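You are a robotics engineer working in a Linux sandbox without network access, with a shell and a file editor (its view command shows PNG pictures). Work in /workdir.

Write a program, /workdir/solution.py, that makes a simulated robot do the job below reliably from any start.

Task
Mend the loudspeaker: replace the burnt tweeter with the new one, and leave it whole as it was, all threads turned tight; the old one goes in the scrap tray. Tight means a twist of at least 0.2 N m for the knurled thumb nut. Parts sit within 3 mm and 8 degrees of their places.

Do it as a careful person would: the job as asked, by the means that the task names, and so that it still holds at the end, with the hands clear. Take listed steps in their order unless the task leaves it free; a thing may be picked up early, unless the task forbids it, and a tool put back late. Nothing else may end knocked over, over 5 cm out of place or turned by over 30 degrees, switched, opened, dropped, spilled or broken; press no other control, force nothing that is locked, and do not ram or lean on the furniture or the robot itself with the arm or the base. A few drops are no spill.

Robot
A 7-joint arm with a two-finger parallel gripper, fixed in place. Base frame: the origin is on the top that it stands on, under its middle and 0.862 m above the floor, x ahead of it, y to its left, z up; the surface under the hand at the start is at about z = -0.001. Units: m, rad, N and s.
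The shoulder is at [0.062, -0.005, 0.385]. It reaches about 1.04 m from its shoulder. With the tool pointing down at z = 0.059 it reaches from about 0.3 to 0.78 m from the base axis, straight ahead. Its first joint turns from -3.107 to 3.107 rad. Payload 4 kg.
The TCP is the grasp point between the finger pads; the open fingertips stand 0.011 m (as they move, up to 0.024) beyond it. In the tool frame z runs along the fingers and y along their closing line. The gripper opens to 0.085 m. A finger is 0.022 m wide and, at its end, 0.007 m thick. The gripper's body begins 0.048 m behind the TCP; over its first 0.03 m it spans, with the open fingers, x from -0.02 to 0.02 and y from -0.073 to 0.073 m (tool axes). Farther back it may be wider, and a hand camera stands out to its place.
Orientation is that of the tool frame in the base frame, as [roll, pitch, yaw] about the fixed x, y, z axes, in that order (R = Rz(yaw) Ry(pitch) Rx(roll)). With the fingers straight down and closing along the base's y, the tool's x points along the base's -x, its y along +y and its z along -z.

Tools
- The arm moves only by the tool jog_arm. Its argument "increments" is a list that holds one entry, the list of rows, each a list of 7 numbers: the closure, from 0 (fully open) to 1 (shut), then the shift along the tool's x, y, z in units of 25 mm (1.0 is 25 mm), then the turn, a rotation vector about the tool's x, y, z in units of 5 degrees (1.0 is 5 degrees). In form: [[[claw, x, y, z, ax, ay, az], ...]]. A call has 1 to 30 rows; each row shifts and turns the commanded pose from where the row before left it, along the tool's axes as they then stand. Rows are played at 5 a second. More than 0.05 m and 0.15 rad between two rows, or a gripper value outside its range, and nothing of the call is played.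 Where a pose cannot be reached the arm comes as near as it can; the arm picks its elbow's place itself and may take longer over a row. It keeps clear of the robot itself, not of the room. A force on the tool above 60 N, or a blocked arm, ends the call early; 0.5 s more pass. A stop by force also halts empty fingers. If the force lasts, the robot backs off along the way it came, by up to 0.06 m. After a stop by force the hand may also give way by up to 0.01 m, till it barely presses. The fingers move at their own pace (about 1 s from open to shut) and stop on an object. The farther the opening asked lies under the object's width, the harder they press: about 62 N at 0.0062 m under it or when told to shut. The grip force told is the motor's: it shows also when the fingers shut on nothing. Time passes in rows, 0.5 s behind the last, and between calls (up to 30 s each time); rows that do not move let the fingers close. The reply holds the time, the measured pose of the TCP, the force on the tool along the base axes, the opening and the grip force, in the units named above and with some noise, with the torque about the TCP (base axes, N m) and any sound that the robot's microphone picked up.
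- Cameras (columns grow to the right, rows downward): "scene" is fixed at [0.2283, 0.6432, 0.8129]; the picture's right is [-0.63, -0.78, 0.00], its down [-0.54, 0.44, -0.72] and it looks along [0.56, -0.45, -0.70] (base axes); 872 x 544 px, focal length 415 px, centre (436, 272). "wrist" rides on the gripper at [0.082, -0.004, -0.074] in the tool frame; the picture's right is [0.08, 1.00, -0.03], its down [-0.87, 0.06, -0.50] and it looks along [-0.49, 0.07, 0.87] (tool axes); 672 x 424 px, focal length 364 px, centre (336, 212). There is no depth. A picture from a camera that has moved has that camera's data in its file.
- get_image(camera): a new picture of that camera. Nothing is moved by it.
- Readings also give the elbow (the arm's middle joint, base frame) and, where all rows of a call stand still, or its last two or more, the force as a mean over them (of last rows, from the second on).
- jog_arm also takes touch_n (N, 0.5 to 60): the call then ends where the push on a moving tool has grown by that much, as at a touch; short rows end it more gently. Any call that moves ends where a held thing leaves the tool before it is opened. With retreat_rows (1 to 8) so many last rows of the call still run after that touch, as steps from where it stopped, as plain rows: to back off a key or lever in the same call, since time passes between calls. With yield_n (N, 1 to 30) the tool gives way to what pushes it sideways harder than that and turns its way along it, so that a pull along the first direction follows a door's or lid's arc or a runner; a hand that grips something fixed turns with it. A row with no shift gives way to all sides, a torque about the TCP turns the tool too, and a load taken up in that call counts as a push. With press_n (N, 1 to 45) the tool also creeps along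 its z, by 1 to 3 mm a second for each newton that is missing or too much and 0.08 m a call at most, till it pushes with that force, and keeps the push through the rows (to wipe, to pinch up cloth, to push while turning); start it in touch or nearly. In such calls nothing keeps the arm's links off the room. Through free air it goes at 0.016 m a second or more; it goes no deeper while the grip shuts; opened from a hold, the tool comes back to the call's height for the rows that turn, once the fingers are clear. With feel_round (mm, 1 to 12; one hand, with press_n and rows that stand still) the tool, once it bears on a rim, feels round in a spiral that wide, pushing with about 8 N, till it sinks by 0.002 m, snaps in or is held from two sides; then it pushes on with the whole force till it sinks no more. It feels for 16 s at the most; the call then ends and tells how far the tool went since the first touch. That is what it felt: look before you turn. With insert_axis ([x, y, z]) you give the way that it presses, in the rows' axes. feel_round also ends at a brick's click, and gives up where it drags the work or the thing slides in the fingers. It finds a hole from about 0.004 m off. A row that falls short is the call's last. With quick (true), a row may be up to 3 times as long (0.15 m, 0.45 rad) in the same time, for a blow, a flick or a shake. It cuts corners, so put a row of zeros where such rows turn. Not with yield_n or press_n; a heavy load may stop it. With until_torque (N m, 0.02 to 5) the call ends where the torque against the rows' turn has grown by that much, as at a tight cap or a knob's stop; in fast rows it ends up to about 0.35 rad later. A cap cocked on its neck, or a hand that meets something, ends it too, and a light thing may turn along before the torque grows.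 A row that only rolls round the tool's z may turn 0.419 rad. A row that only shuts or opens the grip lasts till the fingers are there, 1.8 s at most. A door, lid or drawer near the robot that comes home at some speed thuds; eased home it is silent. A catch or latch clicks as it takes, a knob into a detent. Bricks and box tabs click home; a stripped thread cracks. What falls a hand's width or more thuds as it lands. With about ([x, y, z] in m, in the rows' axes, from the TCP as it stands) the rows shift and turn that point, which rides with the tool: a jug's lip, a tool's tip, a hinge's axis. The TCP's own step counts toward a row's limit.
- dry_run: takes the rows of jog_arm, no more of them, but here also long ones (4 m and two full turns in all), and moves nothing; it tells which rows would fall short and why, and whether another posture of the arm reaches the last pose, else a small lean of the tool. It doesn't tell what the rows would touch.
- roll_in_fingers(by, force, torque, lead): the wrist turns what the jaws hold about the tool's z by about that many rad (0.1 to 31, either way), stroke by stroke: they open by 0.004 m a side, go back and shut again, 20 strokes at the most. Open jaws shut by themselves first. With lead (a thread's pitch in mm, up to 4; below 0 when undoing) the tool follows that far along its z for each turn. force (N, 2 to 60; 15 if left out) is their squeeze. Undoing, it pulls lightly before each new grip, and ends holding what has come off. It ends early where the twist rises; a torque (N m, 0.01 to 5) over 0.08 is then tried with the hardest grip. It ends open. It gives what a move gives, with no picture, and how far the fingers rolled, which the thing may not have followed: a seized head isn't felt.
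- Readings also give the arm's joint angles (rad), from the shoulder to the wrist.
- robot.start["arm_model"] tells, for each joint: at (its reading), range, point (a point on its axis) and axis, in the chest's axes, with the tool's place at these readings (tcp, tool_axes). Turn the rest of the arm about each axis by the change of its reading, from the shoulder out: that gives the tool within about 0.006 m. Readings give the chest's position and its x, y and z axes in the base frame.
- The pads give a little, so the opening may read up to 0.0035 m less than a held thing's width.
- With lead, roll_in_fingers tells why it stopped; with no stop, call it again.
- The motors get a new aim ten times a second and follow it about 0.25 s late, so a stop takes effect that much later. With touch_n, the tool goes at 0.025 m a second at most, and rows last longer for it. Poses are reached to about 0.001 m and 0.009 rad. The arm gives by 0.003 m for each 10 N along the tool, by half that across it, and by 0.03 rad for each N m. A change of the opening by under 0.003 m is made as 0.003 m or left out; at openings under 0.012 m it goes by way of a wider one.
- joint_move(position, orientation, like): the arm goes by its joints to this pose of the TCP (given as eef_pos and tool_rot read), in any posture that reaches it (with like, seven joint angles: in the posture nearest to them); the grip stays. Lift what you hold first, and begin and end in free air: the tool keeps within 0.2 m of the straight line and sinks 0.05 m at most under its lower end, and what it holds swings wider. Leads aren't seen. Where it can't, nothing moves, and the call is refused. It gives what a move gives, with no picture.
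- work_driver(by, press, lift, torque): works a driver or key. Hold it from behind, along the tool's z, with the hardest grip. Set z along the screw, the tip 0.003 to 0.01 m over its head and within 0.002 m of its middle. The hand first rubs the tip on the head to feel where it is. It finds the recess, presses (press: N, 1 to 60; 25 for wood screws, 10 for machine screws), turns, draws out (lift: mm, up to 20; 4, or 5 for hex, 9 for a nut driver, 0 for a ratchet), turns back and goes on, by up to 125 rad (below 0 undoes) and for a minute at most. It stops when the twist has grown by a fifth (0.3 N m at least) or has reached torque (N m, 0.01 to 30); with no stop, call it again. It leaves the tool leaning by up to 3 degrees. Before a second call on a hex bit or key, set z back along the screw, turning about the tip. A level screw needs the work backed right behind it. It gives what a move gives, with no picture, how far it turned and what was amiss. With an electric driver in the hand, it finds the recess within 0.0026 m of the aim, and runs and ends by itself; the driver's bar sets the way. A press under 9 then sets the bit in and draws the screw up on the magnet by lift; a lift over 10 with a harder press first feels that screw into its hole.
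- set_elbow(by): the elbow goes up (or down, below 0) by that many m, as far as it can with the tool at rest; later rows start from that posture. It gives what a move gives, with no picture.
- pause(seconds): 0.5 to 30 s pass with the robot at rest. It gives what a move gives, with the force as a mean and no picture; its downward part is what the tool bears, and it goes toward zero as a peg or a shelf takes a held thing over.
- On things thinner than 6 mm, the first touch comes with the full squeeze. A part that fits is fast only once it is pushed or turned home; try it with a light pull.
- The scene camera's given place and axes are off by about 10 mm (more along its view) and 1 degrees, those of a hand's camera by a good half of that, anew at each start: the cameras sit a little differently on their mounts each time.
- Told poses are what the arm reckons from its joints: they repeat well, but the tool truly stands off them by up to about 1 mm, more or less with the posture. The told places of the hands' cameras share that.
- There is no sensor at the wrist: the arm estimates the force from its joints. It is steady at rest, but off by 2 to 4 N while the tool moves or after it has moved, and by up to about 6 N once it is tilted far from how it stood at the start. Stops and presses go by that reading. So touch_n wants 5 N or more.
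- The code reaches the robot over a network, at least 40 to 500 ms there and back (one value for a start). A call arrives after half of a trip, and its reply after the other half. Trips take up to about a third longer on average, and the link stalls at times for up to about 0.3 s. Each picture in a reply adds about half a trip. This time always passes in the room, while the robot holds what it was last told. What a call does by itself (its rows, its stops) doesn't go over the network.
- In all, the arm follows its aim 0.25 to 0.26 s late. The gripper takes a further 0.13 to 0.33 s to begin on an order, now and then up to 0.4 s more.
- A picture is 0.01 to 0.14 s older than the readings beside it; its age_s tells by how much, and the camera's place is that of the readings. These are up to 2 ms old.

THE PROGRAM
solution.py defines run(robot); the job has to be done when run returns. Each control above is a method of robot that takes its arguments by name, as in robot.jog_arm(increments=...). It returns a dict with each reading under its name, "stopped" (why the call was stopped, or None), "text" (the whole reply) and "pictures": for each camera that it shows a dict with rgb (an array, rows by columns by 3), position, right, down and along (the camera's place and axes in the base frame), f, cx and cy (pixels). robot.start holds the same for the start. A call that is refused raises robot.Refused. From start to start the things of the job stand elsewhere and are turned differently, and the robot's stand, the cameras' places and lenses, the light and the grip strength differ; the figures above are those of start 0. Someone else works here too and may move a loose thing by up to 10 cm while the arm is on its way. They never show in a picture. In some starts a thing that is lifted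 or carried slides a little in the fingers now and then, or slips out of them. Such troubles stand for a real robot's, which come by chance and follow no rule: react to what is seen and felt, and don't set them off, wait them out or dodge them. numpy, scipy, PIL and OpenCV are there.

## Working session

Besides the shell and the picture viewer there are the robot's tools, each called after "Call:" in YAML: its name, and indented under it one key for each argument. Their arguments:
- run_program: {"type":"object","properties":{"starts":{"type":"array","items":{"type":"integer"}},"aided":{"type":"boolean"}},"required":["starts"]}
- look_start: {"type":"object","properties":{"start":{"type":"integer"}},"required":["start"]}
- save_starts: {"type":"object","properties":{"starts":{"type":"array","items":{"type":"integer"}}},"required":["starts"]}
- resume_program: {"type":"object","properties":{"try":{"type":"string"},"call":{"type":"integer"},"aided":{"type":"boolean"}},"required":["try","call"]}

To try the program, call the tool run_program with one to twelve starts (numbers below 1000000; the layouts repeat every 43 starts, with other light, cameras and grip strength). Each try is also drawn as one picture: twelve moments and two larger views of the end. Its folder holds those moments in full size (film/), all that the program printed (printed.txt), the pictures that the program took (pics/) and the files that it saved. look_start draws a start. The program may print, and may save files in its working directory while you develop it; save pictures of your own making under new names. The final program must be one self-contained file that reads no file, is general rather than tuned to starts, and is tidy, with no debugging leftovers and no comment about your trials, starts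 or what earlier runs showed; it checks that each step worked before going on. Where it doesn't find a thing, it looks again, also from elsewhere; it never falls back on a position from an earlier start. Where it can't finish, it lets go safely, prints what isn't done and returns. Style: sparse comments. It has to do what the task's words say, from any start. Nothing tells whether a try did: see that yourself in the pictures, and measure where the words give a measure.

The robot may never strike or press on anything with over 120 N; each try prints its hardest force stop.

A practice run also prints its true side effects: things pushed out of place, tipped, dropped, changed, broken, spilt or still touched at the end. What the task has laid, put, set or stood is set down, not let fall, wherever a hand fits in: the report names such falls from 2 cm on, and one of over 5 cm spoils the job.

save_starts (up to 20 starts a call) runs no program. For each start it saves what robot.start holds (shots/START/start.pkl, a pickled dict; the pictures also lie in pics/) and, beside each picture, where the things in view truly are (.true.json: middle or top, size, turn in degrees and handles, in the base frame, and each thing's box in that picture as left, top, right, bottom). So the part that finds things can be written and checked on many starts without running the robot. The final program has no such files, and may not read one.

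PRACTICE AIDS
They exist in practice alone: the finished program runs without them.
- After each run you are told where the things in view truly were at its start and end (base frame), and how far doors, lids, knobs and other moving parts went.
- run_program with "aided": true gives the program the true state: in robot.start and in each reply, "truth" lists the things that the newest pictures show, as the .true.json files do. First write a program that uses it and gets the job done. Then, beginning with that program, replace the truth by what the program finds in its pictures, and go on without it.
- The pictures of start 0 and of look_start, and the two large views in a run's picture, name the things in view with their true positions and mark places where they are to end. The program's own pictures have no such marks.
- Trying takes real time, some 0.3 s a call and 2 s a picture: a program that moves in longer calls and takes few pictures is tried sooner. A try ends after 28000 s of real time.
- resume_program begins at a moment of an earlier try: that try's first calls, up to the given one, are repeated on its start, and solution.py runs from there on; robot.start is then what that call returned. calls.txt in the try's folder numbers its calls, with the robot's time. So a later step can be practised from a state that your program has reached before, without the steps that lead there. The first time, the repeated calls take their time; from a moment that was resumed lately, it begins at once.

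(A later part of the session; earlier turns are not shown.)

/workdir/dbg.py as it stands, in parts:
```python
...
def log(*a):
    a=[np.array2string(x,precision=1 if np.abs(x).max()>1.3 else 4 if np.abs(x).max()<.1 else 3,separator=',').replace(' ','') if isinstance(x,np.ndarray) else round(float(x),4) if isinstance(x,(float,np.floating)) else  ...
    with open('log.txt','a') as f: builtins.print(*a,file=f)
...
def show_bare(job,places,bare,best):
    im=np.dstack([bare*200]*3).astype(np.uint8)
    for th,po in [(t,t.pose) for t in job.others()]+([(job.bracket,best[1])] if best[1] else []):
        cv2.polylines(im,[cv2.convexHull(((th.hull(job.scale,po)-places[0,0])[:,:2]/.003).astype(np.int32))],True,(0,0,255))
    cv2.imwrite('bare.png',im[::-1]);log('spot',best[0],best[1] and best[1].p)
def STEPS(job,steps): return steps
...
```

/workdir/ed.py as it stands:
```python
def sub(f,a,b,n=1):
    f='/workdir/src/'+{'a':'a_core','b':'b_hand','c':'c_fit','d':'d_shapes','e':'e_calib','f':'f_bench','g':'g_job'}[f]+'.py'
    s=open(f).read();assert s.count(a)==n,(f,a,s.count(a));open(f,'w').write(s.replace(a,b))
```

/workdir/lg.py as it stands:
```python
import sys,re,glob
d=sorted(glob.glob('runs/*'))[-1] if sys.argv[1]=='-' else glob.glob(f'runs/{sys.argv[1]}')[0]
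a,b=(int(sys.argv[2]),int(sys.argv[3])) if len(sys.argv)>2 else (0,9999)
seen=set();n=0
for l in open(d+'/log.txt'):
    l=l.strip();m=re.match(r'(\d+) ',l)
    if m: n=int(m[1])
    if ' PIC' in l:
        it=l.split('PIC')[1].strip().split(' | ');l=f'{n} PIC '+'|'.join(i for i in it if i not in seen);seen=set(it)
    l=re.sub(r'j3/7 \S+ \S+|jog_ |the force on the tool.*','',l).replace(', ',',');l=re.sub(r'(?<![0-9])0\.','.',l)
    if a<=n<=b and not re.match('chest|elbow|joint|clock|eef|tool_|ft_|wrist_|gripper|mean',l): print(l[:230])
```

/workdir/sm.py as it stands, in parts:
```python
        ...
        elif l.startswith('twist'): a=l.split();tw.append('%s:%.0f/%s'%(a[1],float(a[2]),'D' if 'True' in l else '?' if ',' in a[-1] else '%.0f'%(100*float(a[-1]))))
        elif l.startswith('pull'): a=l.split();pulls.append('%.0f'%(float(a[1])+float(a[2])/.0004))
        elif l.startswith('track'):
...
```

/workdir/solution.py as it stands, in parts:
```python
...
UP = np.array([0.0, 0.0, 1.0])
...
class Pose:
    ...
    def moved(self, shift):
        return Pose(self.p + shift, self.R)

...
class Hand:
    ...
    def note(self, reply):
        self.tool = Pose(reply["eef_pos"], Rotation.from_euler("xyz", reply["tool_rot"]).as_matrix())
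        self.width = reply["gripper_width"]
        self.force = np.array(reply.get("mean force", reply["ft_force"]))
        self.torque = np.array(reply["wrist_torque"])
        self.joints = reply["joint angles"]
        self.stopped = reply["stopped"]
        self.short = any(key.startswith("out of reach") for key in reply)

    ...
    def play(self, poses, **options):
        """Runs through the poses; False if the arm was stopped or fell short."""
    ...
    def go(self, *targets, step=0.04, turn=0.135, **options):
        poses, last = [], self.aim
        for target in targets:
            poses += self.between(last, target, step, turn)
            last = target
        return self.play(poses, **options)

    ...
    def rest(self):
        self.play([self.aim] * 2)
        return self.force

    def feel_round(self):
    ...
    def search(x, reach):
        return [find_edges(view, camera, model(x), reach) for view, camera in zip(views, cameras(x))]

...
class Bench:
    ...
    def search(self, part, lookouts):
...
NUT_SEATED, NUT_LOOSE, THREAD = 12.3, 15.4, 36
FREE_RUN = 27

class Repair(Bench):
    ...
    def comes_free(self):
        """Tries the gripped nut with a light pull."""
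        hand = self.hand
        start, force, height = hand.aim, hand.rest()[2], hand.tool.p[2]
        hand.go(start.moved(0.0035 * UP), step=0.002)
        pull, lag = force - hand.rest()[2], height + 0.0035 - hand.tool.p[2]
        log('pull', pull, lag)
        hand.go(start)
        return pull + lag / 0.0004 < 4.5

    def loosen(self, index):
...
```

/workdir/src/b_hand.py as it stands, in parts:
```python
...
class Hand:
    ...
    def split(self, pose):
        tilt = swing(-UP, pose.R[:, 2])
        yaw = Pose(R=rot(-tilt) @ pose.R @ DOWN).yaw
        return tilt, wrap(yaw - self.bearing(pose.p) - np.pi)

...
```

```bash
cd /workdir && python3 lg.py 022_start34 62 84 | cut -c1-110 | grep -v "w .03"; python3 - <<'E'
import glob,re
for d in sorted(glob.glob('runs/019*')+glob.glob('runs/020*')+glob.glob('runs/022*')):
    o=[]
    for l in open(d+'/log.txt'):
        if l.startswith('pull'): a=l.split();o.append('%.1f/%.1f'%(float(a[1]),float(a[2])*1000))
        if l.startswith('STEP taking the second'): o.append('|')
    print(d[-2:],*o,end=' ;; ')
E
```

```text
62 115.9 13  [.2821,.3974,.1598] F [.3,-1.2,1.5] Tz -.04 w .0267 47.1 
66 123.7 1  [.2817,.397,.159] F [.33,-1.77,-.1] Tz .03 w .0267 46.6 
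67 128.0 13  [.282,.3974,.1601] F [.0,-1.5,2.8] Tz -.09 w .0267 47.0 
71 135.8 1  [.2813,.3964,.159] F [.82,-2.08,.51] Tz .11 w .0265 45.9 
72 140.2 13  [.2819,.3969,.1602] F [.0,-.3,3.5] Tz -.03 w .0265 46.5 
73 141.2 2  [.282,.3968,.1602] F [-.89,-1.12,3.12] Tz -.12 w .0265 46.9 
74 142.2 2  [.282,.3968,.1629] F [-.9,-2.0,-2.1] Tz -.11 w .0265 46.6 
75 143.2 2  [.2817,.3969,.1629] F [-.86,-2.26,-1.98] Tz -.11 w .0265 46.6 
pull 5.1 .0008
76 144.0 1  [.2815,.3971,.1599] F [1.6,-3.7,.9] Tz .14 w .0265 46.6 
80 152.1 1  [.2813,.3971,.1593] F [-.6,-1.36,1.59] Tz .05 w .0265 46.2 
81 156.7 13  [.2821,.3972,.1603] F [.8,-2.3,4.7] Tz .06 w .0265 47.0 
82 157.7 2  [.2817,.3972,.1603] F [.32,-2.7,3.78] Tz .07 w .0265 46.7 
83 158.7 2  [.2817,.3972,.1624] F [.8,-1.0,-.3] Tz .03 w .0265 47.9 
84 159.7 2  [.2818,.397,.1628] F [.56,-1.19,-.62] Tz -.06 w .0265 46.6 
pull 4.4 .001
12 3.2/0.4 | 1.5/0.2 ;; 13 1.0/0.5 | 0.7/0.8 ;; 14 1.4/0.4 | 0.8/0.5 ;; 15 1.2/0.5 | 2.7/0.6 ;; 16 10.0/3.5 2.4/1.1 0.6/0.1 | 2.6/0.8 1.1/0.2 ;; 17 0.7/-0.1 | 3.0/1.4 0.1/0.5 ;; 18 -0.8/-0.1 | -0.1/0.5 ;; 19 -1.0/0.3 | 5.8/0.2 2.4/0.7 ;; 20 11.1/3.4 1.8/0.4 | 0.9/0.8 ;; 24 7.7/3.5 6.2/3.5 0.4/0.3 | 0.8/0.3 ;; 28 0.3/-0.3 | 0.5/0.7 ;; t7 0.5/0.4 | 0.3/0.4 ;; 12 2.6/1.4 3.3/0.9 1.4/0.3 | 0.5/0.3 ;; 15 3.8/1.8 1.3/0.2 | 3.2/1.7 1.1/0.6 ;; 20 7.5/3.4 3.9/0.5 2.6/0.4 | 1.6/1.2 2.5/0.5 ;; 21 8.4/3.5 0.6/0.5 | 11.0/3.5 1.6/0.6 ;; 22 1.0/0.5 | 4.7/3.5 1.3/0.3 ;; 24 5.0/3.5 9.9/3.5 0.2/-0.3 | 0.7/0.3 ;; 25 1.9/0.2 | 1.4/0.3 ;; 26 2.3/0.9 1.2/0.0 | 4.3/0.7 0.4/0.2 ;; 27 7.8/3.4 8.3/3.4 0.2/0.5 | 3.1/0.7 0.5/0.2 ;; 28 0.0/0.2 | 0.2/0.0 ;; 29 8.6/3.5 0.1/0.5 | 0.3/0.4 ;; 30 4.6/1.8 0.6/0.3 | 5.4/3.6 1.0/0.5 ;; 22 1.3/0.3 | 8.1/3.5 1.4/0.5 ;; 32 1.2/0.7 | 4.4/0.7 2.3/0.4 ;; 33 1.1/0.6 | 1.2/0.0 ;; 34 5.1/0.8 4.4/1.0 5.2/1.2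 2.6/1.0 3.9/1.0 4.6/1.7 3.2/0.6 3.6/0.3 | 4.0/1.5 2.4/1.3 3.1/1.2 4.5/1.6 3.0/1.1 2.8/1.0 3.9/0.4 1.8/0.4 ;; 35 -0.4/0.0 | 3.3/0.4 ;; 36 0.7/0.2 | 0.4/0.2 ;; 37 0.3/0.1 | 0.5/0.1 ;; 38 8.4/3.5 8.3/3.5 4.5/1.2 0.7/0.4 | 0.9/0.6 ;; 39 1.7/-0.2 | 1.2/0.7 ;; 40 3.1/0.6 2.6/0.5 | 1.1/0.6 ;; 41 0.6/0.0 | 9.7/3.4 1.6/0.0 ;; 42 1.2/0.5 | 1.2/0.4 ;; 
```

```bash
cd /workdir && python3 - <<'E'
from ed import sub
sub('g','''        start, force, height = hand.aim, hand.rest()[2], hand.tool.p[2]
        hand.go(start.moved(0.0035 * UP), step=0.002)
        pull, lag = force - hand.rest()[2], height + 0.0035 - hand.tool.p[2]
        log('pull', pull, lag)
        hand.go(start)
        return pull + lag / 0.0004 < 4.5
''','''        start, height = hand.aim, hand.tool.p[2]
        hand.go(start.moved(0.0035 * UP), step=0.002)
        hand.rest()
        rise = hand.tool.p[2] - height
        log('pull', 0, rise)
        hand.go(start)
        return rise > 0.0015
''')
sub('b','''        self.play([self.aim] * 2)
        return self.force
''','''        self.play([self.aim] * 2)
''')
sub('b','''        self.force = np.array(reply.get("mean force", reply["ft_force"]))
''','')
sub('g','FREE_RUN = 27','FREE_RUN = 26')
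s=open('sm.py').read().replace("pulls.append('%.0f'%(float(a[1])+float(a[2])/.0004))","pulls.append('%.1f'%(float(a[2])*1000))");open('sm.py','w').write(s)
open('build.py','w').write('''import glob,ast,re
text=''.join(open(f).read() for f in sorted(glob.glob('/workdir/src/*.py')))
drop=('log(','show_bare(','robot = Spy','robot.job','steps = STEPS')
text=''.join(l for l in text.splitlines(True) if not l.strip().startswith(drop))
for a,b in (('except Trouble as trouble:\\n                recover()','except Trouble:\\n                recover()'),('fill, middle, sides','_, middle, sides')):
    assert text.count(a)==1,a
    text=text.replace(a,b)
tree=ast.parse(text)
for f in ast.walk(tree):
    if isinstance(f,ast.FunctionDef):
        names=[n for n in ast.walk(f) if isinstance(n,ast.Name)]
        unused={n.id for n in names if isinstance(n.ctx,ast.Store)}|{a.arg for a in f.args.args}
        unused-={n.id for n in names if isinstance(n.ctx,ast.Load)}|{'_','self'}
        if unused: print('unused',f.name,unused)
        if len(re.findall(r'\\b'+f.name+r'\\b',text))<2 and f.name[:2]!='__' and f.name!='run': print('uncalled',f.name)
for a in set(re.findall(r'self\\.(\\w+) = ',text)):
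    if not re.search(r'\\.'+a+r'\\b(?! = )',text): print('unread',a)
print(len(text.splitlines()),'lines; long:',[i+1 for i,l in enumerate(text.splitlines()) if len(l)>120])
open('/workdir/final.py','w').write(text)
''')
E
grep -n "\.force" src/*.py; python3 build.py; cat src/*.py dbg.py > solution.py && python3 -c "import solution, final"
```

```text
uncalled on_plane
1280 lines; long: [703, 834]
```

Call:
run_program:
  starts: [81,84,77,43,46,50,57,66,67,74]
  aided: true

```text
start 81: the program ran to its end; ended at 1202 s after 854 calls; force stops 0; side effects: none; picture: runs/024_start81/film.png
truly, at the start (base frame, m): bookshelf loudspeaker cabinet middle [0.689, -0.142, 0.07], turned 165.0 degrees; new tweeter middle [0.512, -0.07, 0.021], turned -27.0 degrees; tweeter clamp bracket middle [0.614, -0.122, 0.121], turned 165.0 degrees; knurled thumb nut middle [0.629, -0.068, 0.131], turned 165.0 degrees; knurled thumb nut middle [0.6, -0.176, 0.133], turned -75.0 degrees; burnt tweeter middle [0.614, -0.122, 0.117], turned 165.0 degrees; repair board middle [0.666, -0.118, -0.002], turned 171.0 degrees; power valve middle [0.486, -0.293, 0.027], turned -143.0 degrees; power valve middle [0.322, -0.205, 0.027], turned -150.0 degrees; carbon record brush middle [0.683, -0.316, 0.009], turned 1.0 degrees; compact disc middle [0.568, -0.356, -0.006], turned -81.0 degrees
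truly, at the end (base frame, m): bookshelf loudspeaker cabinet middle [0.688, -0.144, 0.07], turned 165.0 degrees; new tweeter middle [0.613, -0.124, 0.116], turned -20.0 degrees; tweeter clamp bracket middle [0.612, -0.124, 0.12], turned 165.0 degrees; knurled thumb nut middle [0.628, -0.07, 0.131], turned 124.0 degrees; knurled thumb nut middle [0.599, -0.178, 0.131], turned 56.0 degrees; burnt tweeter middle [0.868, -0.185, 0.025], turned -172.0 degrees; repair board middle [0.665, -0.119, -0.002], turned 171.0 degrees; power valve middle [0.486, -0.293, 0.027], turned -143.0 degrees; carbon record brush middle [0.683, -0.316, 0.009], turned 1.0 degrees; power valve middle [0.322, -0.205, 0.027], turned -150.0 degrees; power valve middle [0.389, -0.323, 0.027], turned -121.0 degrees; compact disc middle [0.568, -0.356, -0.006], turned -81.0 degrees; scrap tray middle [0.876, -0.207, 0.016], turned -11.0 degrees; remote stop key middle [0.781, -0.377, 0.016], slid to -0.0 (shut 0.0, open 0.002); remote next key middle [0.807, -0.371, 0.016], slid to -0.0 (shut 0.0, open 0.002); remote pause key middle [0.785, -0.393, 0.016], slid to -0.0 (shut 0.0, open 0.002)
truly, parts that move: remote stop key slides from 0 (shut) to 2 (open) mm: -0 at the start, -0 to -0 on the way, -0 at the end; remote next key slides from 0 (shut) to 2 (open) mm: -0 at the start, -0 to -0 on the way, -0 at the end; remote pause key slides from 0 (shut) to 2 (open) mm: -0 at the start, -0 to -0 on the way, -0 at the end; remote track three key slides from 0 (shut) to 2 (open) mm: -0 at the start, -0 to -0 on the way, -0 at the end; remote play key slides from 0 (shut) to 2 (open) mm: -0 at the start, -0 to -0 on the way, -0 at the end; remote track six key slides from 0 (shut) to 2 (open) mm: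 -0 at the start, -0 to -0 on the way, -0 at the end; remote open key slides from 0 (shut) to 2 (open) mm: -0 at the start, -0 to -0 on the way, -0 at the end; remote track eight key slides from 0 (shut) to 2 (open) mm: -0 at the start, -0 to -0 on the way, -0 at the end
The new tweeter is fitted, the thumb nuts are tight, and the burnt tweeter is in the tray.

start 84: the program ran to its end; ended at 961 s after 685 calls; force stops 0; side effects: none; picture: runs/024_start84/film.png
truly, at the start (base frame, m): bookshelf loudspeaker cabinet middle [0.546, 0.034, 0.068], turned 176.0 degrees; new tweeter middle [0.375, 0.035, 0.023], turned -98.0 degrees; tweeter clamp bracket middle [0.476, 0.039, 0.115], turned 176.0 degrees; knurled thumb nut middle [0.479, 0.089, 0.126], turned 115.0 degrees; knurled thumb nut middle [0.472, -0.012, 0.124], turned 176.0 degrees; burnt tweeter middle [0.476, 0.039, 0.111], turned 176.0 degrees; scrap tray top [0.753, -0.031, 0.01], turned 48.0 degrees; power valve middle [0.422, -0.154, 0.028], turned -137.0 degrees; power valve middle [0.339, -0.159, 0.028], turned -52.0 degrees; compact disc middle [0.515, -0.191, -0.001], turned -126.0 degrees; carbon record brush middle [0.644, -0.147, 0.016], turned -4.0 degrees; loudspeaker leaflet middle [0.592, -0.381, 0.141], turned 177.0 degrees; repair board middle [0.569, 0.023, 0.002], turned 177.0 degrees; power valve middle [0.271, -0.176, 0.028], turned -118.0 degrees; velvet record pad middle [0.63, -0.278, 0.016], turned 0.0 degrees; remote stop key middle [0.698, -0.203, 0.019], slid to -0.0 (shut 0.0, open 0.002)
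truly, at the end (base frame, m): bookshelf loudspeaker cabinet middle [0.547, 0.035, 0.068], turned 176.0 degrees; new tweeter middle [0.476, 0.04, 0.111], turned 103.0 degrees; tweeter clamp bracket middle [0.476, 0.039, 0.114], turned 175.0 degrees; knurled thumb nut middle [0.48, 0.091, 0.125], turned -26.0 degrees; knurled thumb nut middle [0.473, -0.011, 0.125], turned -15.0 degrees; burnt tweeter middle [0.753, -0.032, 0.027], turned 166.0 degrees; power valve middle [0.422, -0.154, 0.028], turned -137.0 degrees; power valve middle [0.339, -0.159, 0.028], turned -52.0 degrees; repair board middle [0.569, 0.023, 0.002], turned 177.0 degrees; power valve middle [0.271, -0.176, 0.028], turned -118.0 degrees; compact disc middle [0.515, -0.191, -0.001], turned -126.0 degrees; carbon record brush middle [0.644, -0.147, 0.016], turned -4.0 degrees; work bench middle drawer middle [0.505, -0.053, -0.126], slid to 0.0 (shut 0.0, open 0.348); valve tester test key middle [0.128, -0.242, 0.073], slid to -0.0 (shut 0.0, open 0.002); scrap tray middle [0.753, -0.031, 0.017], turned 48.0 degrees
truly, parts that move: remote stop key slides from 0 (shut) to 2 (open) mm: -0 at the start, -0 to -0 on the way, -0 at the end; remote next key slides from 0 (shut) to 2 (open) mm: -0 at the start, -0 to -0 on the way, -0 at the end; remote track three key slides from 0 (shut) to 2 (open) mm: -0 at the start, -0 to -0 on the way, -0 at the end; work bench middle drawer slides from 0 (shut) to 348 (open) mm: 0 at the start, 0 to 0 on the way, 0 at the end; remote pause key slides from 0 (shut) to 2 (open) mm: -0 at the start, -0 to -0 on the way, -0 at the end; valve tester test key slides from 0 (shut) to 2 (open) mm: -0 at the start, -0 to -0 on the way, -0 at the end; remote track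 six key slides from 0 (shut) to 2 (open) mm: -0 at the start, -0 to -0 on the way, -0 at the end; remote track five key slides from 0 (shut) to 2 (open) mm: -0 at the start, -0 to -0 on the way, -0 at the end
The new tweeter is fitted, the thumb nuts are tight, and the burnt tweeter is in the tray.

start 77: the program ran to its end; ended at 1256 s after 718 calls; force stops 0; side effects: none; picture: runs/024_start77/film.png
truly, at the start (base frame, m): bookshelf loudspeaker cabinet middle [0.365, 0.376, 0.073], turned -159.0 degrees; new tweeter middle [0.204, 0.245, 0.023], turned -10.0 degrees; tweeter clamp bracket middle [0.3, 0.351, 0.125], turned -159.0 degrees; knurled thumb nut middle [0.282, 0.398, 0.137], turned -84.0 degrees; knurled thumb nut middle [0.318, 0.304, 0.137], turned 18.0 degrees; burnt tweeter middle [0.3, 0.351, 0.121], turned -159.0 degrees; scrap tray top [0.58, 0.466, 0.008], turned 172.0 degrees; power valve middle [0.367, 0.098, 0.027], turned 6.0 degrees; compact disc middle [0.488, 0.132, -0.005], turned -101.0 degrees; loudspeaker leaflet middle [0.671, 0.047, 0.149], turned -141.0 degrees; carbon record brush middle [0.57, 0.275, 0.01], turned 52.0 degrees; power valve middle [0.248, 0.051, 0.027], turned 2.0 degrees; repair board middle [0.373, 0.364, -0.001], turned -141.0 degrees; remote stop key middle [0.628, 0.263, 0.015], slid to -0.0 (shut 0.0, open 0.002); velvet record pad middle [0.645, 0.177, 0.012], turned 29.0 degrees; remote pause key middle [0.644, 0.253, 0.015], slid to -0.0 (shut 0.0, open 0.002)
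truly, at the end (base frame, m): bookshelf loudspeaker cabinet middle [0.365, 0.378, 0.073], turned -159.0 degrees; new tweeter middle [0.299, 0.353, 0.121], turned -98.0 degrees; tweeter clamp bracket middle [0.299, 0.352, 0.124], turned -160.0 degrees; knurled thumb nut middle [0.282, 0.4, 0.136], turned 118.0 degrees; knurled thumb nut middle [0.317, 0.306, 0.136], turned -94.0 degrees; burnt tweeter middle [0.581, 0.466, 0.027], turned -172.0 degrees; scrap tray top [0.58, 0.467, 0.008], turned 172.0 degrees; repair board middle [0.373, 0.365, -0.001], turned -141.0 degrees; carbon record brush middle [0.57, 0.275, 0.01], turned 52.0 degrees; compact disc middle [0.488, 0.132, -0.005], turned -101.0 degrees; scrap tray middle [0.58, 0.467, 0.016], turned 172.0 degrees
truly, parts that move: remote stop key slides from 0 (shut) to 2 (open) mm: -0 at the start, -0 to -0 on the way, -0 at the end; remote pause key slides from 0 (shut) to 2 (open) mm: -0 at the start, -0 to -0 on the way, -0 at the end; remote next key slides from 0 (shut) to 2 (open) mm: -0 at the start, -0 to -0 on the way, -0 at the end; remote track three key slides from 0 (shut) to 2 (open) mm: -0 at the start, -0 to -0 on the way, -0 at the end; remote track six key slides from 0 (shut) to 2 (open) mm: -0 at the start, -0 to -0 on the way, -0 at the end; remote play key slides from 0 (shut) to 2 (open) mm: -0 at the start, -0 to -0 on the way, -0 at the end; work bench middle drawer slides from 0 (shut) to 375 (open) mm: 0 at the start, 0 to 0 on the way, 0 at the end; valve tester test key slides from 0 (shut) to 2 (open) mm: -0 at the start, -0 to -0 on the way, -0 at the end
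The new tweeter is fitted, the thumb nuts are tight, and the burnt tweeter is in the tray.

start 43: the program ran to its end; ended at 983 s after 686 calls; force stops 0; side effects: none; picture: runs/024_start43/film.png
truly, at the start (base frame, m): bookshelf loudspeaker cabinet middle [0.596, 0.007, 0.075], turned -172.0 degrees; new tweeter middle [0.356, 0.046, 0.026], turned -67.0 degrees; tweeter clamp bracket middle [0.528, -0.003, 0.126], turned -172.0 degrees; knurled thumb nut middle [0.521, 0.045, 0.137], turned -22.0 degrees; knurled thumb nut middle [0.535, -0.052, 0.137], turned -158.0 degrees; burnt tweeter middle [0.528, -0.003, 0.122], turned -172.0 degrees; scrap tray top [0.849, 0.001, 0.012], turned -75.0 degrees; repair board middle [0.614, 0.051, 0.003], turned -175.0 degrees; compact disc middle [0.594, -0.165, -0.001], turned -72.0 degrees; power valve middle [0.451, -0.208, 0.032], turned -113.0 degrees; power valve middle [0.333, -0.158, 0.032], turned -85.0 degrees; carbon record brush middle [0.742, -0.157, 0.018], turned 39.0 degrees; scrap tray middle [0.849, 0.001, 0.02], turned -75.0 degrees
truly, at the end (base frame, m): bookshelf loudspeaker cabinet middle [0.594, 0.002, 0.075], turned -172.0 degrees; new tweeter middle [0.526, -0.007, 0.121], turned -111.0 degrees; tweeter clamp bracket middle [0.525, -0.008, 0.125], turned -173.0 degrees; knurled thumb nut middle [0.52, 0.042, 0.136], turned 96.0 degrees; knurled thumb nut middle [0.533, -0.056, 0.137], turned 111.0 degrees; burnt tweeter middle [0.848, -0.001, 0.03], turned -145.0 degrees; scrap tray top [0.849, 0.001, 0.012], turned -75.0 degrees; repair board middle [0.614, 0.051, 0.003], turned -175.0 degrees; power valve middle [0.451, -0.208, 0.032], turned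 -113.0 degrees; compact disc middle [0.594, -0.165, -0.001], turned -72.0 degrees; power valve middle [0.333, -0.158, 0.032], turned -85.0 degrees; carbon record brush middle [0.742, -0.157, 0.018], turned 39.0 degrees; scrap tray middle [0.849, 0.001, 0.02], turned -75.0 degrees; power valve middle [0.248, -0.207, 0.032], turned -136.0 degrees
truly, parts that move: remote stop key slides from 0 (shut) to 2 (open) mm: -0 at the start, -0 to -0 on the way, -0 at the end; remote next key slides from 0 (shut) to 2 (open) mm: -0 at the start, -0 to -0 on the way, -0 at the end; remote pause key slides from 0 (shut) to 2 (open) mm: -0 at the start, -0 to -0 on the way, -0 at the end; remote track three key slides from 0 (shut) to 2 (open) mm: -0 at the start, -0 to -0 on the way, -0 at the end; work bench middle drawer slides from 0 (shut) to 387 (open) mm: 0 at the start, 0 to 0 on the way, 0 at the end; valve tester test key slides from 0 (shut) to 2 (open) mm: -0 at the start, -0 to -0 on the way, -0 at the end; record washer suction lips slides from 0 (shut) to 3 (open) mm: -0 at the start, -0 to -0 on the way, -0 at the end; remote track six key slides from 0 (shut) to 2 (open) mm: -0 at the start, -0 to -0 on the way, -0 at the end
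The new tweeter is fitted, the thumb nuts are tight, and the burnt tweeter is in the tray.

start 46: the program ran to its end; ended at 1146 s after 820 calls; force stops 0; side effects: none; picture: runs/024_start46/film.png
truly, at the start (base frame, m): bookshelf loudspeaker cabinet middle [0.036, -0.588, 0.064], turned -80.0 degrees; new tweeter middle [0.101, -0.818, 0.017], turned 44.0 degrees; tweeter clamp bracket middle [0.048, -0.654, 0.112], turned -80.0 degrees; knurled thumb nut middle [0.001, -0.663, 0.124], turned -165.0 degrees; knurled thumb nut middle [0.096, -0.645, 0.123], turned 93.0 degrees; burnt tweeter middle [0.048, -0.654, 0.108], turned -80.0 degrees; scrap tray top [0.076, -0.37, 0.003], turned 110.0 degrees; scrap tray middle [0.076, -0.37, 0.01], turned 110.0 degrees; repair board middle [0.062, -0.579, -0.004], turned -83.0 degrees; record washer suction switch middle [0.165, -0.204, 0.071], turned to -0.0 degrees (shut 0.0, open 36.0); remote track six key middle [0.223, -0.357, 0.011], slid to -0.0 (shut 0.0, open 0.002); remote track three key middle [0.233, -0.377, 0.011], slid to -0.0 (shut 0.0, open 0.002); carbon record brush middle [0.242, -0.486, 0.008], turned 114.0 degrees; remote next key middle [0.244, -0.397, 0.011], slid to -0.0 (shut 0.0, open 0.002); remote track eight key middle [0.225, -0.33, 0.011], slid to -0.0 (shut 0.0, open 0.002); remote track five key middle [0.236, -0.35, 0.011], slid to -0.0 (shut 0.0, open 0.002)
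truly, at the end (base frame, m): bookshelf loudspeaker cabinet middle [0.035, -0.59, 0.064], turned -80.0 degrees; new tweeter middle [0.047, -0.656, 0.108], turned 34.0 degrees; tweeter clamp bracket middle [0.048, -0.656, 0.112], turned -80.0 degrees; knurled thumb nut middle [-0.001, -0.664, 0.122], turned -31.0 degrees; knurled thumb nut middle [0.094, -0.647, 0.122], turned -29.0 degrees; burnt tweeter middle [0.077, -0.371, 0.021], turned -23.0 degrees; scrap tray top [0.076, -0.371, 0.003], turned 110.0 degrees; repair board middle [0.061, -0.58, -0.004], turned -83.0 degrees; carbon record brush middle [0.242, -0.486, 0.008], turned 114.0 degrees; scrap tray middle [0.076, -0.371, 0.01], turned 110.0 degrees; compact disc middle [0.259, -0.611, -0.008], turned -5.0 degrees; remote stop key middle [0.254, -0.418, 0.011], slid to -0.0 (shut 0.0, open 0.002); remote next key middle [0.244, -0.397, 0.011], slid to -0.0 (shut 0.0, open 0.002); power valve middle [0.256, -0.806, 0.02], turned 25.0 degrees; power valve middle [0.298, -0.755, 0.02], turned -8.0 degrees; remote pause key middle [0.267, -0.411, 0.011], slid to -0.0 (shut 0.0, open 0.002)
truly, parts that move: record washer suction switch turns from 0 (shut) to 36 (open) degrees: -0 at the start, -0 to -0 on the way, -0 at the end; remote track six key slides from 0 (shut) to 2 (open) mm: -0 at the start, -0 to -0 on the way, -0 at the end; remote track three key slides from 0 (shut) to 2 (open) mm: -0 at the start, -0 to -0 on the way, -0 at the end; remote next key slides from 0 (shut) to 2 (open) mm: -0 at the start, -0 to -0 on the way, -0 at the end; remote track eight key slides from 0 (shut) to 2 (open) mm: -0 at the start, -0 to -0 on the way, -0 at the end; remote track five key slides from 0 (shut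) to 2 (open) mm: -0 at the start, -0 to -0 on the way, -0 at the end; remote stop key slides from 0 (shut) to 2 (open) mm: -0 at the start, -0 to -0 on the way, -0 at the end; remote pause key slides from 0 (shut) to 2 (open) mm: -0 at the start, -0 to -0 on the way, -0 at the end
The new tweeter is fitted, the thumb nuts are tight, and the burnt tweeter is in the tray.

start 50: the program ran to its end; ended at 1210 s after 742 calls; force stops 0; side effects: none; picture: runs/024_start50/film.png
truly, at the start (base frame, m): bookshelf loudspeaker cabinet middle [0.664, 0.105, 0.063], turned -171.0 degrees; new tweeter middle [0.399, -0.024, 0.017], turned -125.0 degrees; tweeter clamp bracket middle [0.596, 0.094, 0.111], turned -171.0 degrees; knurled thumb nut middle [0.588, 0.143, 0.122], turned -111.0 degrees; knurled thumb nut middle [0.604, 0.045, 0.122], turned -164.0 degrees; burnt tweeter middle [0.596, 0.094, 0.107], turned -171.0 degrees; scrap tray top [0.883, 0.063, 0.004], turned -101.0 degrees; power valve middle [0.513, -0.098, 0.021], turned -89.0 degrees; power valve middle [0.431, -0.123, 0.021], turned -88.0 degrees; repair board middle [0.666, 0.099, -0.004], turned -176.0 degrees; compact disc middle [0.605, -0.096, -0.008], turned -86.0 degrees; power valve middle [0.336, -0.125, 0.021], turned -70.0 degrees; carbon record brush middle [0.731, -0.068, 0.007], turned 0.0 degrees
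truly, at the end (base frame, m): bookshelf loudspeaker cabinet middle [0.664, 0.102, 0.063], turned -170.0 degrees; new tweeter middle [0.597, 0.09, 0.107], turned -113.0 degrees; tweeter clamp bracket middle [0.595, 0.09, 0.11], turned -171.0 degrees; knurled thumb nut middle [0.588, 0.139, 0.121], turned -98.0 degrees; knurled thumb nut middle [0.605, 0.041, 0.121], turned -134.0 degrees; burnt tweeter middle [0.9, 0.065, 0.021], turned -136.0 degrees; scrap tray top [0.884, 0.062, 0.004], turned -101.0 degrees; power valve middle [0.513, -0.098, 0.021], turned -89.0 degrees; repair board middle [0.666, 0.098, -0.004], turned -175.0 degrees; power valve middle [0.431, -0.123, 0.021], turned -88.0 degrees; compact disc middle [0.605, -0.096, -0.008], turned -86.0 degrees; carbon record brush middle [0.731, -0.068, 0.007], turned 0.0 degrees; power valve middle [0.336, -0.125, 0.021], turned -70.0 degrees; velvet record pad middle [0.712, -0.162, 0.007], turned 18.0 degrees; work bench middle drawer middle [0.597, 0.009, -0.132], slid to 0.0 (shut 0.0, open 0.345); loudspeaker leaflet middle [0.724, -0.303, 0.133], turned -176.0 degrees
truly, parts that move: remote stop key slides from 0 (shut) to 2 (open) mm: -0 at the start, -0 to -0 on the way, -0 at the end; remote next key slides from 0 (shut) to 2 (open) mm: -0 at the start, -0 to -0 on the way, -0 at the end; remote track three key slides from 0 (shut) to 2 (open) mm: -0 at the start, -0 to -0 on the way, -0 at the end; remote pause key slides from 0 (shut) to 2 (open) mm: -0 at the start, -0 to -0 on the way, -0 at the end; remote track six key slides from 0 (shut) to 2 (open) mm: -0 at the start, -0 to -0 on the way, -0 at the end; remote play key slides from 0 (shut) to 2 (open) mm: -0 at the start, -0 to -0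 on the way, -0 at the end; work bench middle drawer slides from 0 (shut) to 345 (open) mm: 0 at the start, 0 to 0 on the way, 0 at the end; valve tester test key slides from 0 (shut) to 2 (open) mm: -0 at the start, -0 to -0 on the way, -0 at the end
The new tweeter is fitted, the thumb nuts are tight, and the burnt tweeter is in the tray.

start 57: the program ran to its end; ended at 1019 s after 620 calls; force stops 0; side effects: none; picture: runs/024_start57/film.png
truly, at the start (base frame, m): bookshelf loudspeaker cabinet middle [0.616, 0.145, 0.066], turned -177.0 degrees; new tweeter middle [0.391, 0.003, 0.021], turned -166.0 degrees; tweeter clamp bracket middle [0.552, 0.142, 0.112], turned -177.0 degrees; knurled thumb nut middle [0.55, 0.188, 0.122], turned -177.0 degrees; knurled thumb nut middle [0.554, 0.096, 0.122], turned 3.0 degrees; burnt tweeter middle [0.552, 0.142, 0.108], turned -177.0 degrees; scrap tray top [0.851, 0.114, 0.009], turned -41.0 degrees; repair board middle [0.646, 0.115, 0.001], turned -170.0 degrees; power valve middle [0.514, -0.109, 0.027], turned -104.0 degrees; power valve middle [0.356, -0.129, 0.027], turned -65.0 degrees; power valve middle [0.443, -0.151, 0.027], turned -132.0 degrees
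truly, at the end (base frame, m): bookshelf loudspeaker cabinet middle [0.617, 0.144, 0.066], turned -177.0 degrees; new tweeter middle [0.553, 0.141, 0.108], turned -153.0 degrees; tweeter clamp bracket middle [0.552, 0.141, 0.112], turned -178.0 degrees; knurled thumb nut middle [0.551, 0.187, 0.122], turned -18.0 degrees; knurled thumb nut middle [0.555, 0.095, 0.122], turned -97.0 degrees; burnt tweeter middle [0.851, 0.113, 0.025], turned -170.0 degrees; scrap tray top [0.852, 0.113, 0.009], turned -41.0 degrees; repair board middle [0.646, 0.115, 0.001], turned -170.0 degrees; power valve middle [0.514, -0.109, 0.027], turned -104.0 degrees; carbon record brush middle [0.742, -0.045, 0.013], turned 0.0 degrees; power valve middle [0.443, -0.151, 0.027], turned -132.0 degrees; compact disc middle [0.641, -0.13, -0.003], turned -45.0 degrees; power valve middle [0.356, -0.129, 0.027], turned -65.0 degrees; scrap tray middle [0.852, 0.113, 0.017], turned -41.0 degrees; work bench middle drawer middle [0.602, 0.027, -0.127], slid to 0.0 (shut 0.0, open 0.346); velvet record pad middle [0.749, -0.148, 0.013], turned 41.0 degrees
truly, parts that move: remote stop key slides from 0 (shut) to 2 (open) mm: -0 at the start, -0 to -0 on the way, -0 at the end; remote pause key slides from 0 (shut) to 2 (open) mm: -0 at the start, -0 to -0 on the way, -0 at the end; remote open key slides from 0 (shut) to 2 (open) mm: -0 at the start, -0 to -0 on the way, -0 at the end; remote next key slides from 0 (shut) to 2 (open) mm: -0 at the start, -0 to -0 on the way, -0 at the end; remote play key slides from 0 (shut) to 2 (open) mm: -0 at the start, -0 to -0 on the way, -0 at the end; work bench middle drawer slides from 0 (shut) to 346 (open) mm: 0 at the start, 0 to 0 on the way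, 0 at the end; valve tester test key slides from 0 (shut) to 2 (open) mm: -0 at the start, -0 to -0 on the way, -0 at the end; work bench right drawer slides from 0 (shut) to 346 (open) mm: 0 at the start, 0 to 0 on the way, 0 at the end
The new tweeter is fitted, the thumb nuts are tight, and the burnt tweeter is in the tray.

start 66: the program ran to its end; ended at 1114 s after 783 calls; force stops 0; side effects: none; picture: runs/024_start66/film.png
truly, at the start (base frame, m): bookshelf loudspeaker cabinet middle [0.154, 0.524, 0.072], turned 66.0 degrees; new tweeter middle [0.201, 0.802, 0.024], turned -61.0 degrees; tweeter clamp bracket middle [0.183, 0.589, 0.123], turned 66.0 degrees; knurled thumb nut middle [0.229, 0.568, 0.135], turned 123.0 degrees; knurled thumb nut middle [0.136, 0.61, 0.134], turned 66.0 degrees; burnt tweeter middle [0.183, 0.589, 0.119], turned 66.0 degrees; scrap tray top [0.039, 0.315, 0.01], turned 88.0 degrees
truly, at the end (base frame, m): bookshelf loudspeaker cabinet middle [0.154, 0.525, 0.072], turned 66.0 degrees; new tweeter middle [0.184, 0.591, 0.119], turned -67.0 degrees; tweeter clamp bracket middle [0.184, 0.59, 0.123], turned 65.0 degrees; knurled thumb nut middle [0.23, 0.569, 0.134], turned -34.0 degrees; knurled thumb nut middle [0.137, 0.611, 0.134], turned -27.0 degrees; burnt tweeter middle [0.038, 0.315, 0.028], turned 111.0 degrees; scrap tray top [0.039, 0.315, 0.01], turned 88.0 degrees; repair board middle [0.163, 0.516, 0.001], turned 75.0 degrees; scrap tray middle [0.039, 0.315, 0.019], turned 88.0 degrees; work bench middle drawer middle [0.087, 0.6, -0.141], slid to 0.0 (shut 0.0, open 0.384)
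truly, parts that move: work bench middle drawer slides from 0 (shut) to 384 (open) mm: 0 at the start, 0 to 0 on the way, 0 at the end; remote stop key slides from 0 (shut) to 2 (open) mm: -0 at the start, -0 to -0 on the way, -0 at the end; remote next key slides from 0 (shut) to 2 (open) mm: -0 at the start, -0 to -0 on the way, -0 at the end; remote pause key slides from 0 (shut) to 2 (open) mm: -0 at the start, -0 to -0 on the way, -0 at the end; remote play key slides from 0 (shut) to 2 (open) mm: -0 at the start, -0 to -0 on the way, -0 at the end; remote track three key slides from 0 (shut) to 2 (open) mm: -0 at the start, -0 to -0 on the way, -0 at the end; valve tester test key slides from 0 (shut) to 2 (open) mm: -0 at the start, -0 to -0 on the way, -0 at the end; valve tester power switch turns from 0 (shut) to 36 (open) degrees: -0 at the start, -0 to -0 on the way, -0 at the end
The new tweeter is fitted, the thumb nuts are tight, and the burnt tweeter is in the tray.

start 67: the program ran to its end; ended at 1297 s after 834 calls; force stops 0; side effects: none; picture: runs/024_start67/film.png
truly, at the start (base frame, m): bookshelf loudspeaker cabinet middle [0.048, -0.58, 0.069], turned -76.0 degrees; new tweeter middle [0.159, -0.817, 0.022], turned -27.0 degrees; tweeter clamp bracket middle [0.063, -0.644, 0.118], turned -76.0 degrees; knurled thumb nut middle [0.017, -0.655, 0.128], turned -76.0 degrees; knurled thumb nut middle [0.109, -0.632, 0.129], turned 85.0 degrees; burnt tweeter middle [0.063, -0.644, 0.114], turned -76.0 degrees; scrap tray top [0.081, -0.313, 0.009], turned 93.0 degrees; scrap tray middle [0.081, -0.313, 0.017], turned 93.0 degrees
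truly, at the end (base frame, m): bookshelf loudspeaker cabinet middle [0.051, -0.584, 0.069], turned -76.0 degrees; new tweeter middle [0.068, -0.648, 0.114], turned -40.0 degrees; tweeter clamp bracket middle [0.068, -0.648, 0.117], turned -76.0 degrees; knurled thumb nut middle [0.021, -0.659, 0.128], turned 15.0 degrees; knurled thumb nut middle [0.113, -0.636, 0.128], turned 27.0 degrees; burnt tweeter middle [0.083, -0.315, 0.026], turned -79.0 degrees; scrap tray top [0.082, -0.315, 0.009], turned 93.0 degrees; repair board middle [0.057, -0.554, 0.0], turned -84.0 degrees; power valve middle [0.233, -0.699, 0.028], turned 51.0 degrees; carbon record brush middle [0.259, -0.494, 0.014], turned 133.0 degrees; compact disc middle [0.281, -0.633, -0.004], turned 24.0 degrees; scrap tray middle [0.082, -0.315, 0.017], turned 93.0 degrees; remote stop key middle [0.271, -0.393, 0.017], slid to -0.0 (shut 0.0, open 0.002); remote pause key middle [0.289, -0.395, 0.017], slid to -0.0 (shut 0.0, open 0.002); remote next key middle [0.274, -0.366, 0.017], slid to -0.0 (shut 0.0, open 0.002); remote open key middle [0.306, -0.397, 0.017], slid to -0.0 (shut 0.0, open 0.002)
truly, parts that move: remote stop key slides from 0 (shut) to 2 (open) mm: -0 at the start, -0 to -0 on the way, -0 at the end; work bench middle drawer slides from 0 (shut) to 373 (open) mm: 0 at the start, 0 to 0 on the way, 0 at the end; remote pause key slides from 0 (shut) to 2 (open) mm: -0 at the start, -0 to -0 on the way, -0 at the end; remote open key slides from 0 (shut) to 2 (open) mm: -0 at the start, -0 to -0 on the way, -0 at the end; remote next key slides from 0 (shut) to 2 (open) mm: -0 at the start, -0 to -0 on the way, -0 at the end; remote play key slides from 0 (shut) to 2 (open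) mm: -0 at the start, -0 to -0 on the way, -0 at the end; valve tester test key slides from 0 (shut) to 2 (open) mm: -0 at the start, -0 to -0 on the way, -0 at the end; remote track three key slides from 0 (shut) to 2 (open) mm: -0 at the start, -0 to -0 on the way, -0 at the end
The new tweeter is fitted, the thumb nuts are tight, and the burnt tweeter is in the tray.

start 74: the program ran to its end; ended at 1275 s after 727 calls; force stops 0; side effects: none; picture: runs/024_start74/film.png
truly, at the start (base frame, m): bookshelf loudspeaker cabinet middle [0.113, -0.526, 0.077], turned 100.0 degrees; new tweeter middle [0.053, -0.242, 0.025], turned -94.0 degrees; tweeter clamp bracket middle [0.101, -0.454, 0.131], turned 100.0 degrees; knurled thumb nut middle [0.153, -0.445, 0.143], turned 100.0 degrees; knurled thumb nut middle [0.049, -0.463, 0.144], turned 81.0 degrees; burnt tweeter middle [0.101, -0.454, 0.127], turned 100.0 degrees; scrap tray top [0.07, -0.777, 0.01], turned -88.0 degrees; power valve middle [-0.124, -0.301, 0.03], turned 161.0 degrees; power valve middle [-0.08, -0.38, 0.03], turned -161.0 degrees; power valve middle [-0.091, -0.251, 0.03], turned 178.0 degrees; valve tester test key middle [-0.236, -0.093, 0.079], slid to -0.0 (shut 0.0, open 0.002); loudspeaker leaflet middle [-0.315, -0.622, 0.155], turned 95.0 degrees
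truly, at the end (base frame, m): bookshelf loudspeaker cabinet middle [0.117, -0.529, 0.077], turned 99.0 degrees; new tweeter middle [0.106, -0.457, 0.127], turned -85.0 degrees; tweeter clamp bracket middle [0.105, -0.456, 0.131], turned 99.0 degrees; knurled thumb nut middle [0.158, -0.449, 0.143], turned 55.0 degrees; knurled thumb nut middle [0.054, -0.465, 0.143], turned 46.0 degrees; burnt tweeter middle [0.071, -0.779, 0.029], turned 95.0 degrees; scrap tray top [0.071, -0.779, 0.01], turned -88.0 degrees; repair board middle [0.123, -0.537, 0.002], turned 95.0 degrees; power valve middle [-0.08, -0.38, 0.03], turned -161.0 degrees; power valve middle [-0.091, -0.251, 0.03], turned 178.0 degrees; power valve middle [-0.124, -0.301, 0.03], turned 161.0 degrees; carbon record brush middle [-0.066, -0.608, 0.013], turned -80.0 degrees; compact disc middle [-0.139, -0.483, -0.002], turned -180.0 degrees; work bench middle drawer middle [0.028, -0.477, -0.141], slid to 0.0 (shut 0.0, open 0.384)
truly, parts that move: valve tester test key slides from 0 (shut) to 2 (open) mm: -0 at the start, -0 to -0 on the way, -0 at the end; remote stop key slides from 0 (shut) to 2 (open) mm: -0 at the start, -0 to -0 on the way, -0 at the end; remote next key slides from 0 (shut) to 2 (open) mm: -0 at the start, -0 to -0 on the way, -0 at the end; remote track three key slides from 0 (shut) to 2 (open) mm: -0 at the start, -0 to -0 on the way, -0 at the end; remote track six key slides from 0 (shut) to 2 (open) mm: -0 at the start, -0 to -0 on the way, -0 at the end; remote pause key slides from 0 (shut) to 2 (open) mm: -0 at the start, -0 to -0 on the way, -0 at the end; work bench middle drawer slides from 0 (shut) to 384 (open) mm: 0 at the start, 0 to 0 on the way, 0 at the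 end; remote track eight key slides from 0 (shut) to 2 (open) mm: -0 at the start, -0 to -0 on the way, -0 at the end
The new tweeter is fitted, the thumb nuts are tight, and the burnt tweeter is in the tray.
```

```bash
cd /workdir; python3 sm.py 024 | cut -c1-600
```

```text
== 43 983s 686c F84 j1.5/2.0 [end] put 0.1 -0.2 -0.5 1.0 -0.8 -1.4 -0.0 -0.1 | pull 3.0 2.9 | tw 1:30/3 0:35/5 1:35/-1 0:39/39 1:37/37 0:40/82 1:37/46
    185:SLIP; 185:TROUBLE a move was cut short (stopped in row; 267:reach; 281:feelX; 321:reach; 436:reach; 553:reach; 614:reach; 679:reach
== 46 1146s 820c F75 j1.4/2.3 [end] put -0.7 -0.4 -0.7 0.6 -0.3 -0.2 1.5 1.5 | pull 3.3 3.0 | tw 0:39/6 1:39/8 0:44/16 1:44/38 0:44/52 1:44/45 0:45/46
    186:SLID full 0.0045 0.0082; 203:SLIP; 203:TROUBLE a move was cut short (stopped in row; 207:brackq0.07; 239:thud; 244:thumbq0.2; 307:reach; 309:thumbq0.21; 369:reach; 717:reach; 747:reach; 783:reach; 817:reach
== 50 1210s 742c F46 j1.5/1.9 [end] put 0.0 -1.2 -0.6 0.5 2.5 -0.6 0.8 0.8 | pull 2.9 3.0 | tw 1:35/1 0:39/3 1:39/9 0:44/41 1:41/35 0:44/47 1:41/46
    258:reach; 271:feel; 310:reach; 617:reach; 678:reach; 739:reach; 741:thumbq0.73
== 57 1019s 620c F60 j1.5/2.0 [end] put 0.3 -1.1 -0.2 1.2 -1.0 -1.1 -0.3 -0.3 | pull 3.2 3.4 | tw 0:30/-6 1:30/-3 0:35/11 1:33/40 0:35/51 1:34/48 0:36/46
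    200:SLIP; 200:TROUBLE a move was cut short (stopped in row; 315:reach; 392:reach; 507:reach; 566:reach
== 66 1114s 783c F80 j1.5/2.0 [end] put 0.1 -0.6 -0.2 1.4 -0.5 18.9 -1.1 -0.5 0.0 | pull 2.9 0.0 3.0 | tw 0:35/7 0:39/11 0:41/57 1:35/15 1:39/45 0:42/75 1:40/54
    214:feelX; 215:bracket did not go down into place; 276:reach; 327:reach; 424:reach; 588:reach; 645:reach; 720:reach; 778:reach
== 67 1297s 834c F42 j1.4/2.3 [end] put -0.2 -0.8 -0.6 0.3 -0.6 -0.7 0.8 1.1 | pull 0.0 0.0 3.2 2.8 | tw 1:35/-1 0:39/9 1:39/2 0:44/8 1:44/30 0:46/D 1:45/28
    196:new tq0.05; 229:SLIP; 229:thud; 229:TROUBLE a move was cut short (stopped in row; 295:reach; 347:reach; 508:reach; 700:reach; 771:reach; 831:reach
== 74 1275s 727c F81 j1.7/1.9 [end] put 1.1 0.3 0.9 2.5 -1.1 -1.6 0.4 0.3 | pull 0.0 2.3 2.3 | tw 1:35/5 0:39/0 1:39/13 0:43/48 1:42/48 0:44/64 1:42/53
    227:feel; 266:reach; 268:thumbq0.74; 318:reach; 724:reach
== 77 1256s 718c F33 j1.4/2.0 [end] put -1.1 0.0 -0.1 -0.5 0.6 -0.4 -0.7 0.4 0.6 | pull 3.6 3.3 | tw 0:35/11 1:35/17 0:39/6 1:39/25 0:40/46 1:40/53 0:41/54
    83:thumb nut is not where it was set down; 217:SLID -0.0034 0.0002; 363:reach; 402:reach; 449:reach; 496:reach; 535:reach; 612:reach; 652:reach; 711:reach; 717:brackq0.74
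== 81 1202s 854c F43 j1.5/2.1 [end] put -1.1 -0.1 -1.2 0.0 0.2 10.7 -0.5 -1.3 1.2 1.1 | pull 0.0 0.0 3.1 3.2 | tw 1:39/2 0:44/4 1:44/11 0:48/51 1:46/46 0:49/71 1:46/49
    99:thumb nut is not where it was set down; 172:thumb nut is not where it was set down; 312:reach; 362:reach; 822:reach; 851:reach
== 84 961s 685c F68 j1.2/2.0 [end] put -0.2 0.1 -0.9 0.3 -0.0 -0.8 0.2 0.2 | pull 2.9 0.0 3.1 | tw 0:35/0 1:35/-3 0:39/4 1:39/32 0:40/48 1:40/67 0:40/D
    353:reach; 392:reach; 431:reach; 470:reach; 509:reach; 586:reach; 682:reach
```

```bash
cd /workdir && python3 lg.py 024_start46 200 250 | grep -E "PIC|heard|TROU|track|put|grip|inhand|STEP|exam|left" | sed -E 's/scrap \[[^]]*\] [-0-9]* ?0?\|?//g' | cut -c1-210 | head -42; echo; python3 lg.py 024_start77 76 85 | sed -E 's/scrap \[[^]]*\] [-0-9]* ?0?\|?//g' | cut -c1-170; echo; python3 lg.py 024_start81 92 101 | sed -E 's/scrap \[[^]]*\] [-0-9]* ?0?\|?//g' | grep -E "PIC|track|inh|put"| cut -c1-170
```

```text
203 399.2 14  [.046,-.6533,.1835] F [-.3,.9,.1] Tz .08 w .0144 1.0  stopped in row 13: the held thing left the tool; the commanded pose is
TROUBLE a move was cut short (stopped in row 13: the held thing left the tool; the commanded pose is now the measured one)
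grip bracket .2478 lean .0
207 PIC tweet [.042,-.594,.111] -116 3|knurl [-.024,-.631,.112] 117 0|knurl [.097,-.576,.112] 19 0
track bracket moved [6.6,4.4,-.] 4.36 q .07 ERR -72.4 207.9 -107.6 yaw -19.0 tilt 3
209 PIC 
track cabinet moved [.182,.198,-.001] -.01 q .77 ERR .1 -.0 -.2 yaw .3
211 PIC 
213 PIC 
215 PIC 
217 PIC 
examine bracket [-9.,1.5,-11.1] q .32 ERR 39.5 225.1 -118.1 yaw 27.7 tilt 3
219 PIC 
221 PIC 
223 PIC 
225 PIC 
227 PIC 
examine bracket [-1.1,.3,1.4] q .97 ERR -1.0 -.0 -.3 yaw .1 tilt 3
grip bracket 1.5163 lean -.0
229 PIC 
track bracket moved [-.093,.271,-.186] -.13 q .97 ERR -1.1 .3 -.5 yaw -.0 tilt 3
236 PIC tweet [.047,-.654,.151] -80 3
inhand bracket [.58,.303,-.355] [.84,-.789,-.081] .97 .98 ERR -.0 -.1 -.2 yaw .2 tilt 3
track cabinet moved [.038,.119,.] .18 q .97 ERR -.1 .1 -.2 yaw .4
put bracket [.576,.566,-.196]
242 PIC new t [.048,-.654,.108] 34 0|tweet [.048,-.654,.112] -80 0|knurl [-.069,-.612,-.002] -179 0
track bracket moved [1.001,.296,.446] -.48 q .85 ERR .7 1.1 1.6 yaw -.1
STEP fitting the first thumb nut
grip thumb nut .1939 lean .0
244 PIC 
track thumb nut moved [5.5,-7.5,-.] .0 q .20 ERR -107.0 -45.4 .1
246 PIC 
track cabinet moved [-.203,-.347,-.001] -.07 q .97 ERR -.2 -.3 -.2 yaw .4
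248 PIC 
250 PIC 

76 172.7 7 touch=12 [.2815,.3972,.1859] F [-.4,1.1,.5] Tz .04 w .0264 31.7 
77 178.0 22  [.329,.4219,.1756] F [-1.4,1.9,1.3] Tz .08 w .0264 31.4 
78 PIC knurl [.329,.422,.158] -121 0
inhand thumb nut [1.,.,2.5] [.049,.359,-.] .98 .98 ERR -.0 -.1 -1.9
track cabinet moved [-.214,.941,.] -.44 q 1.00 ERR -.2 -.2 -.4 yaw -.4
79 181.2 7 touch=12 [.3296,.423,.1495] F [-1.1,.6,1.9] Tz .05 w .0264 32.2 
80 183.5 7 touch=5 [.3299,.4229,.1428] F [-1.8,1.3,2.0] Tz .04 w .0264 32.3  stopped in row 7: 
put thumb nut [.42,-.074,-1.058]
81 185.2 1  [.33,.4229,.1427] F [-1.57,1.05,1.53] Tz .04 w .0412 .0 
82 187.2 5  [.3296,.4226,.1881] F [-1.6,2.1,-.3] Tz .19 w .0412 .1 
83 PIC knurl [.335,.42,.125] -121 0
track thumb nut moved [4.9,-3.3,.] .0 q .92 ERR -.3 -.4 -.6
TROUBLE the thumb nut is not where it was set down
84 189.6 1  [.3297,.4225,.1875] F [-1.58,2.12,-.37] Tz .19 w .0513 .0 
85 190.9 2  [.3294,.4229,.2026] F [-2.3,.3,-.8] Tz .14 w .0513 .0 
grip thumb nut .2459 lean .0

94 PIC new t [.513,-.07,.021] -27 0|tweet [.615,-.122,.12] 164 0|knurl [.688,-.077,.153] -40 0|burnt [.614,-.122,.116] 165 0
inhand thumb nut [-.5,-.3,1.6] [.2,1.6,-.] 1.00 .98 ERR -.4 .1 -.6
track cabinet moved [-.433,-.206,.] .05 q 1.00 ERR -.5 -.7 .2 yaw -.3
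put thumb nut [.098,.448,-1.116]
99 PIC knurl [.688,-.07,.12] -38 0
track thumb nut moved [.3,7.4,.] .0 q .87 ERR -.2 .3 .6
```

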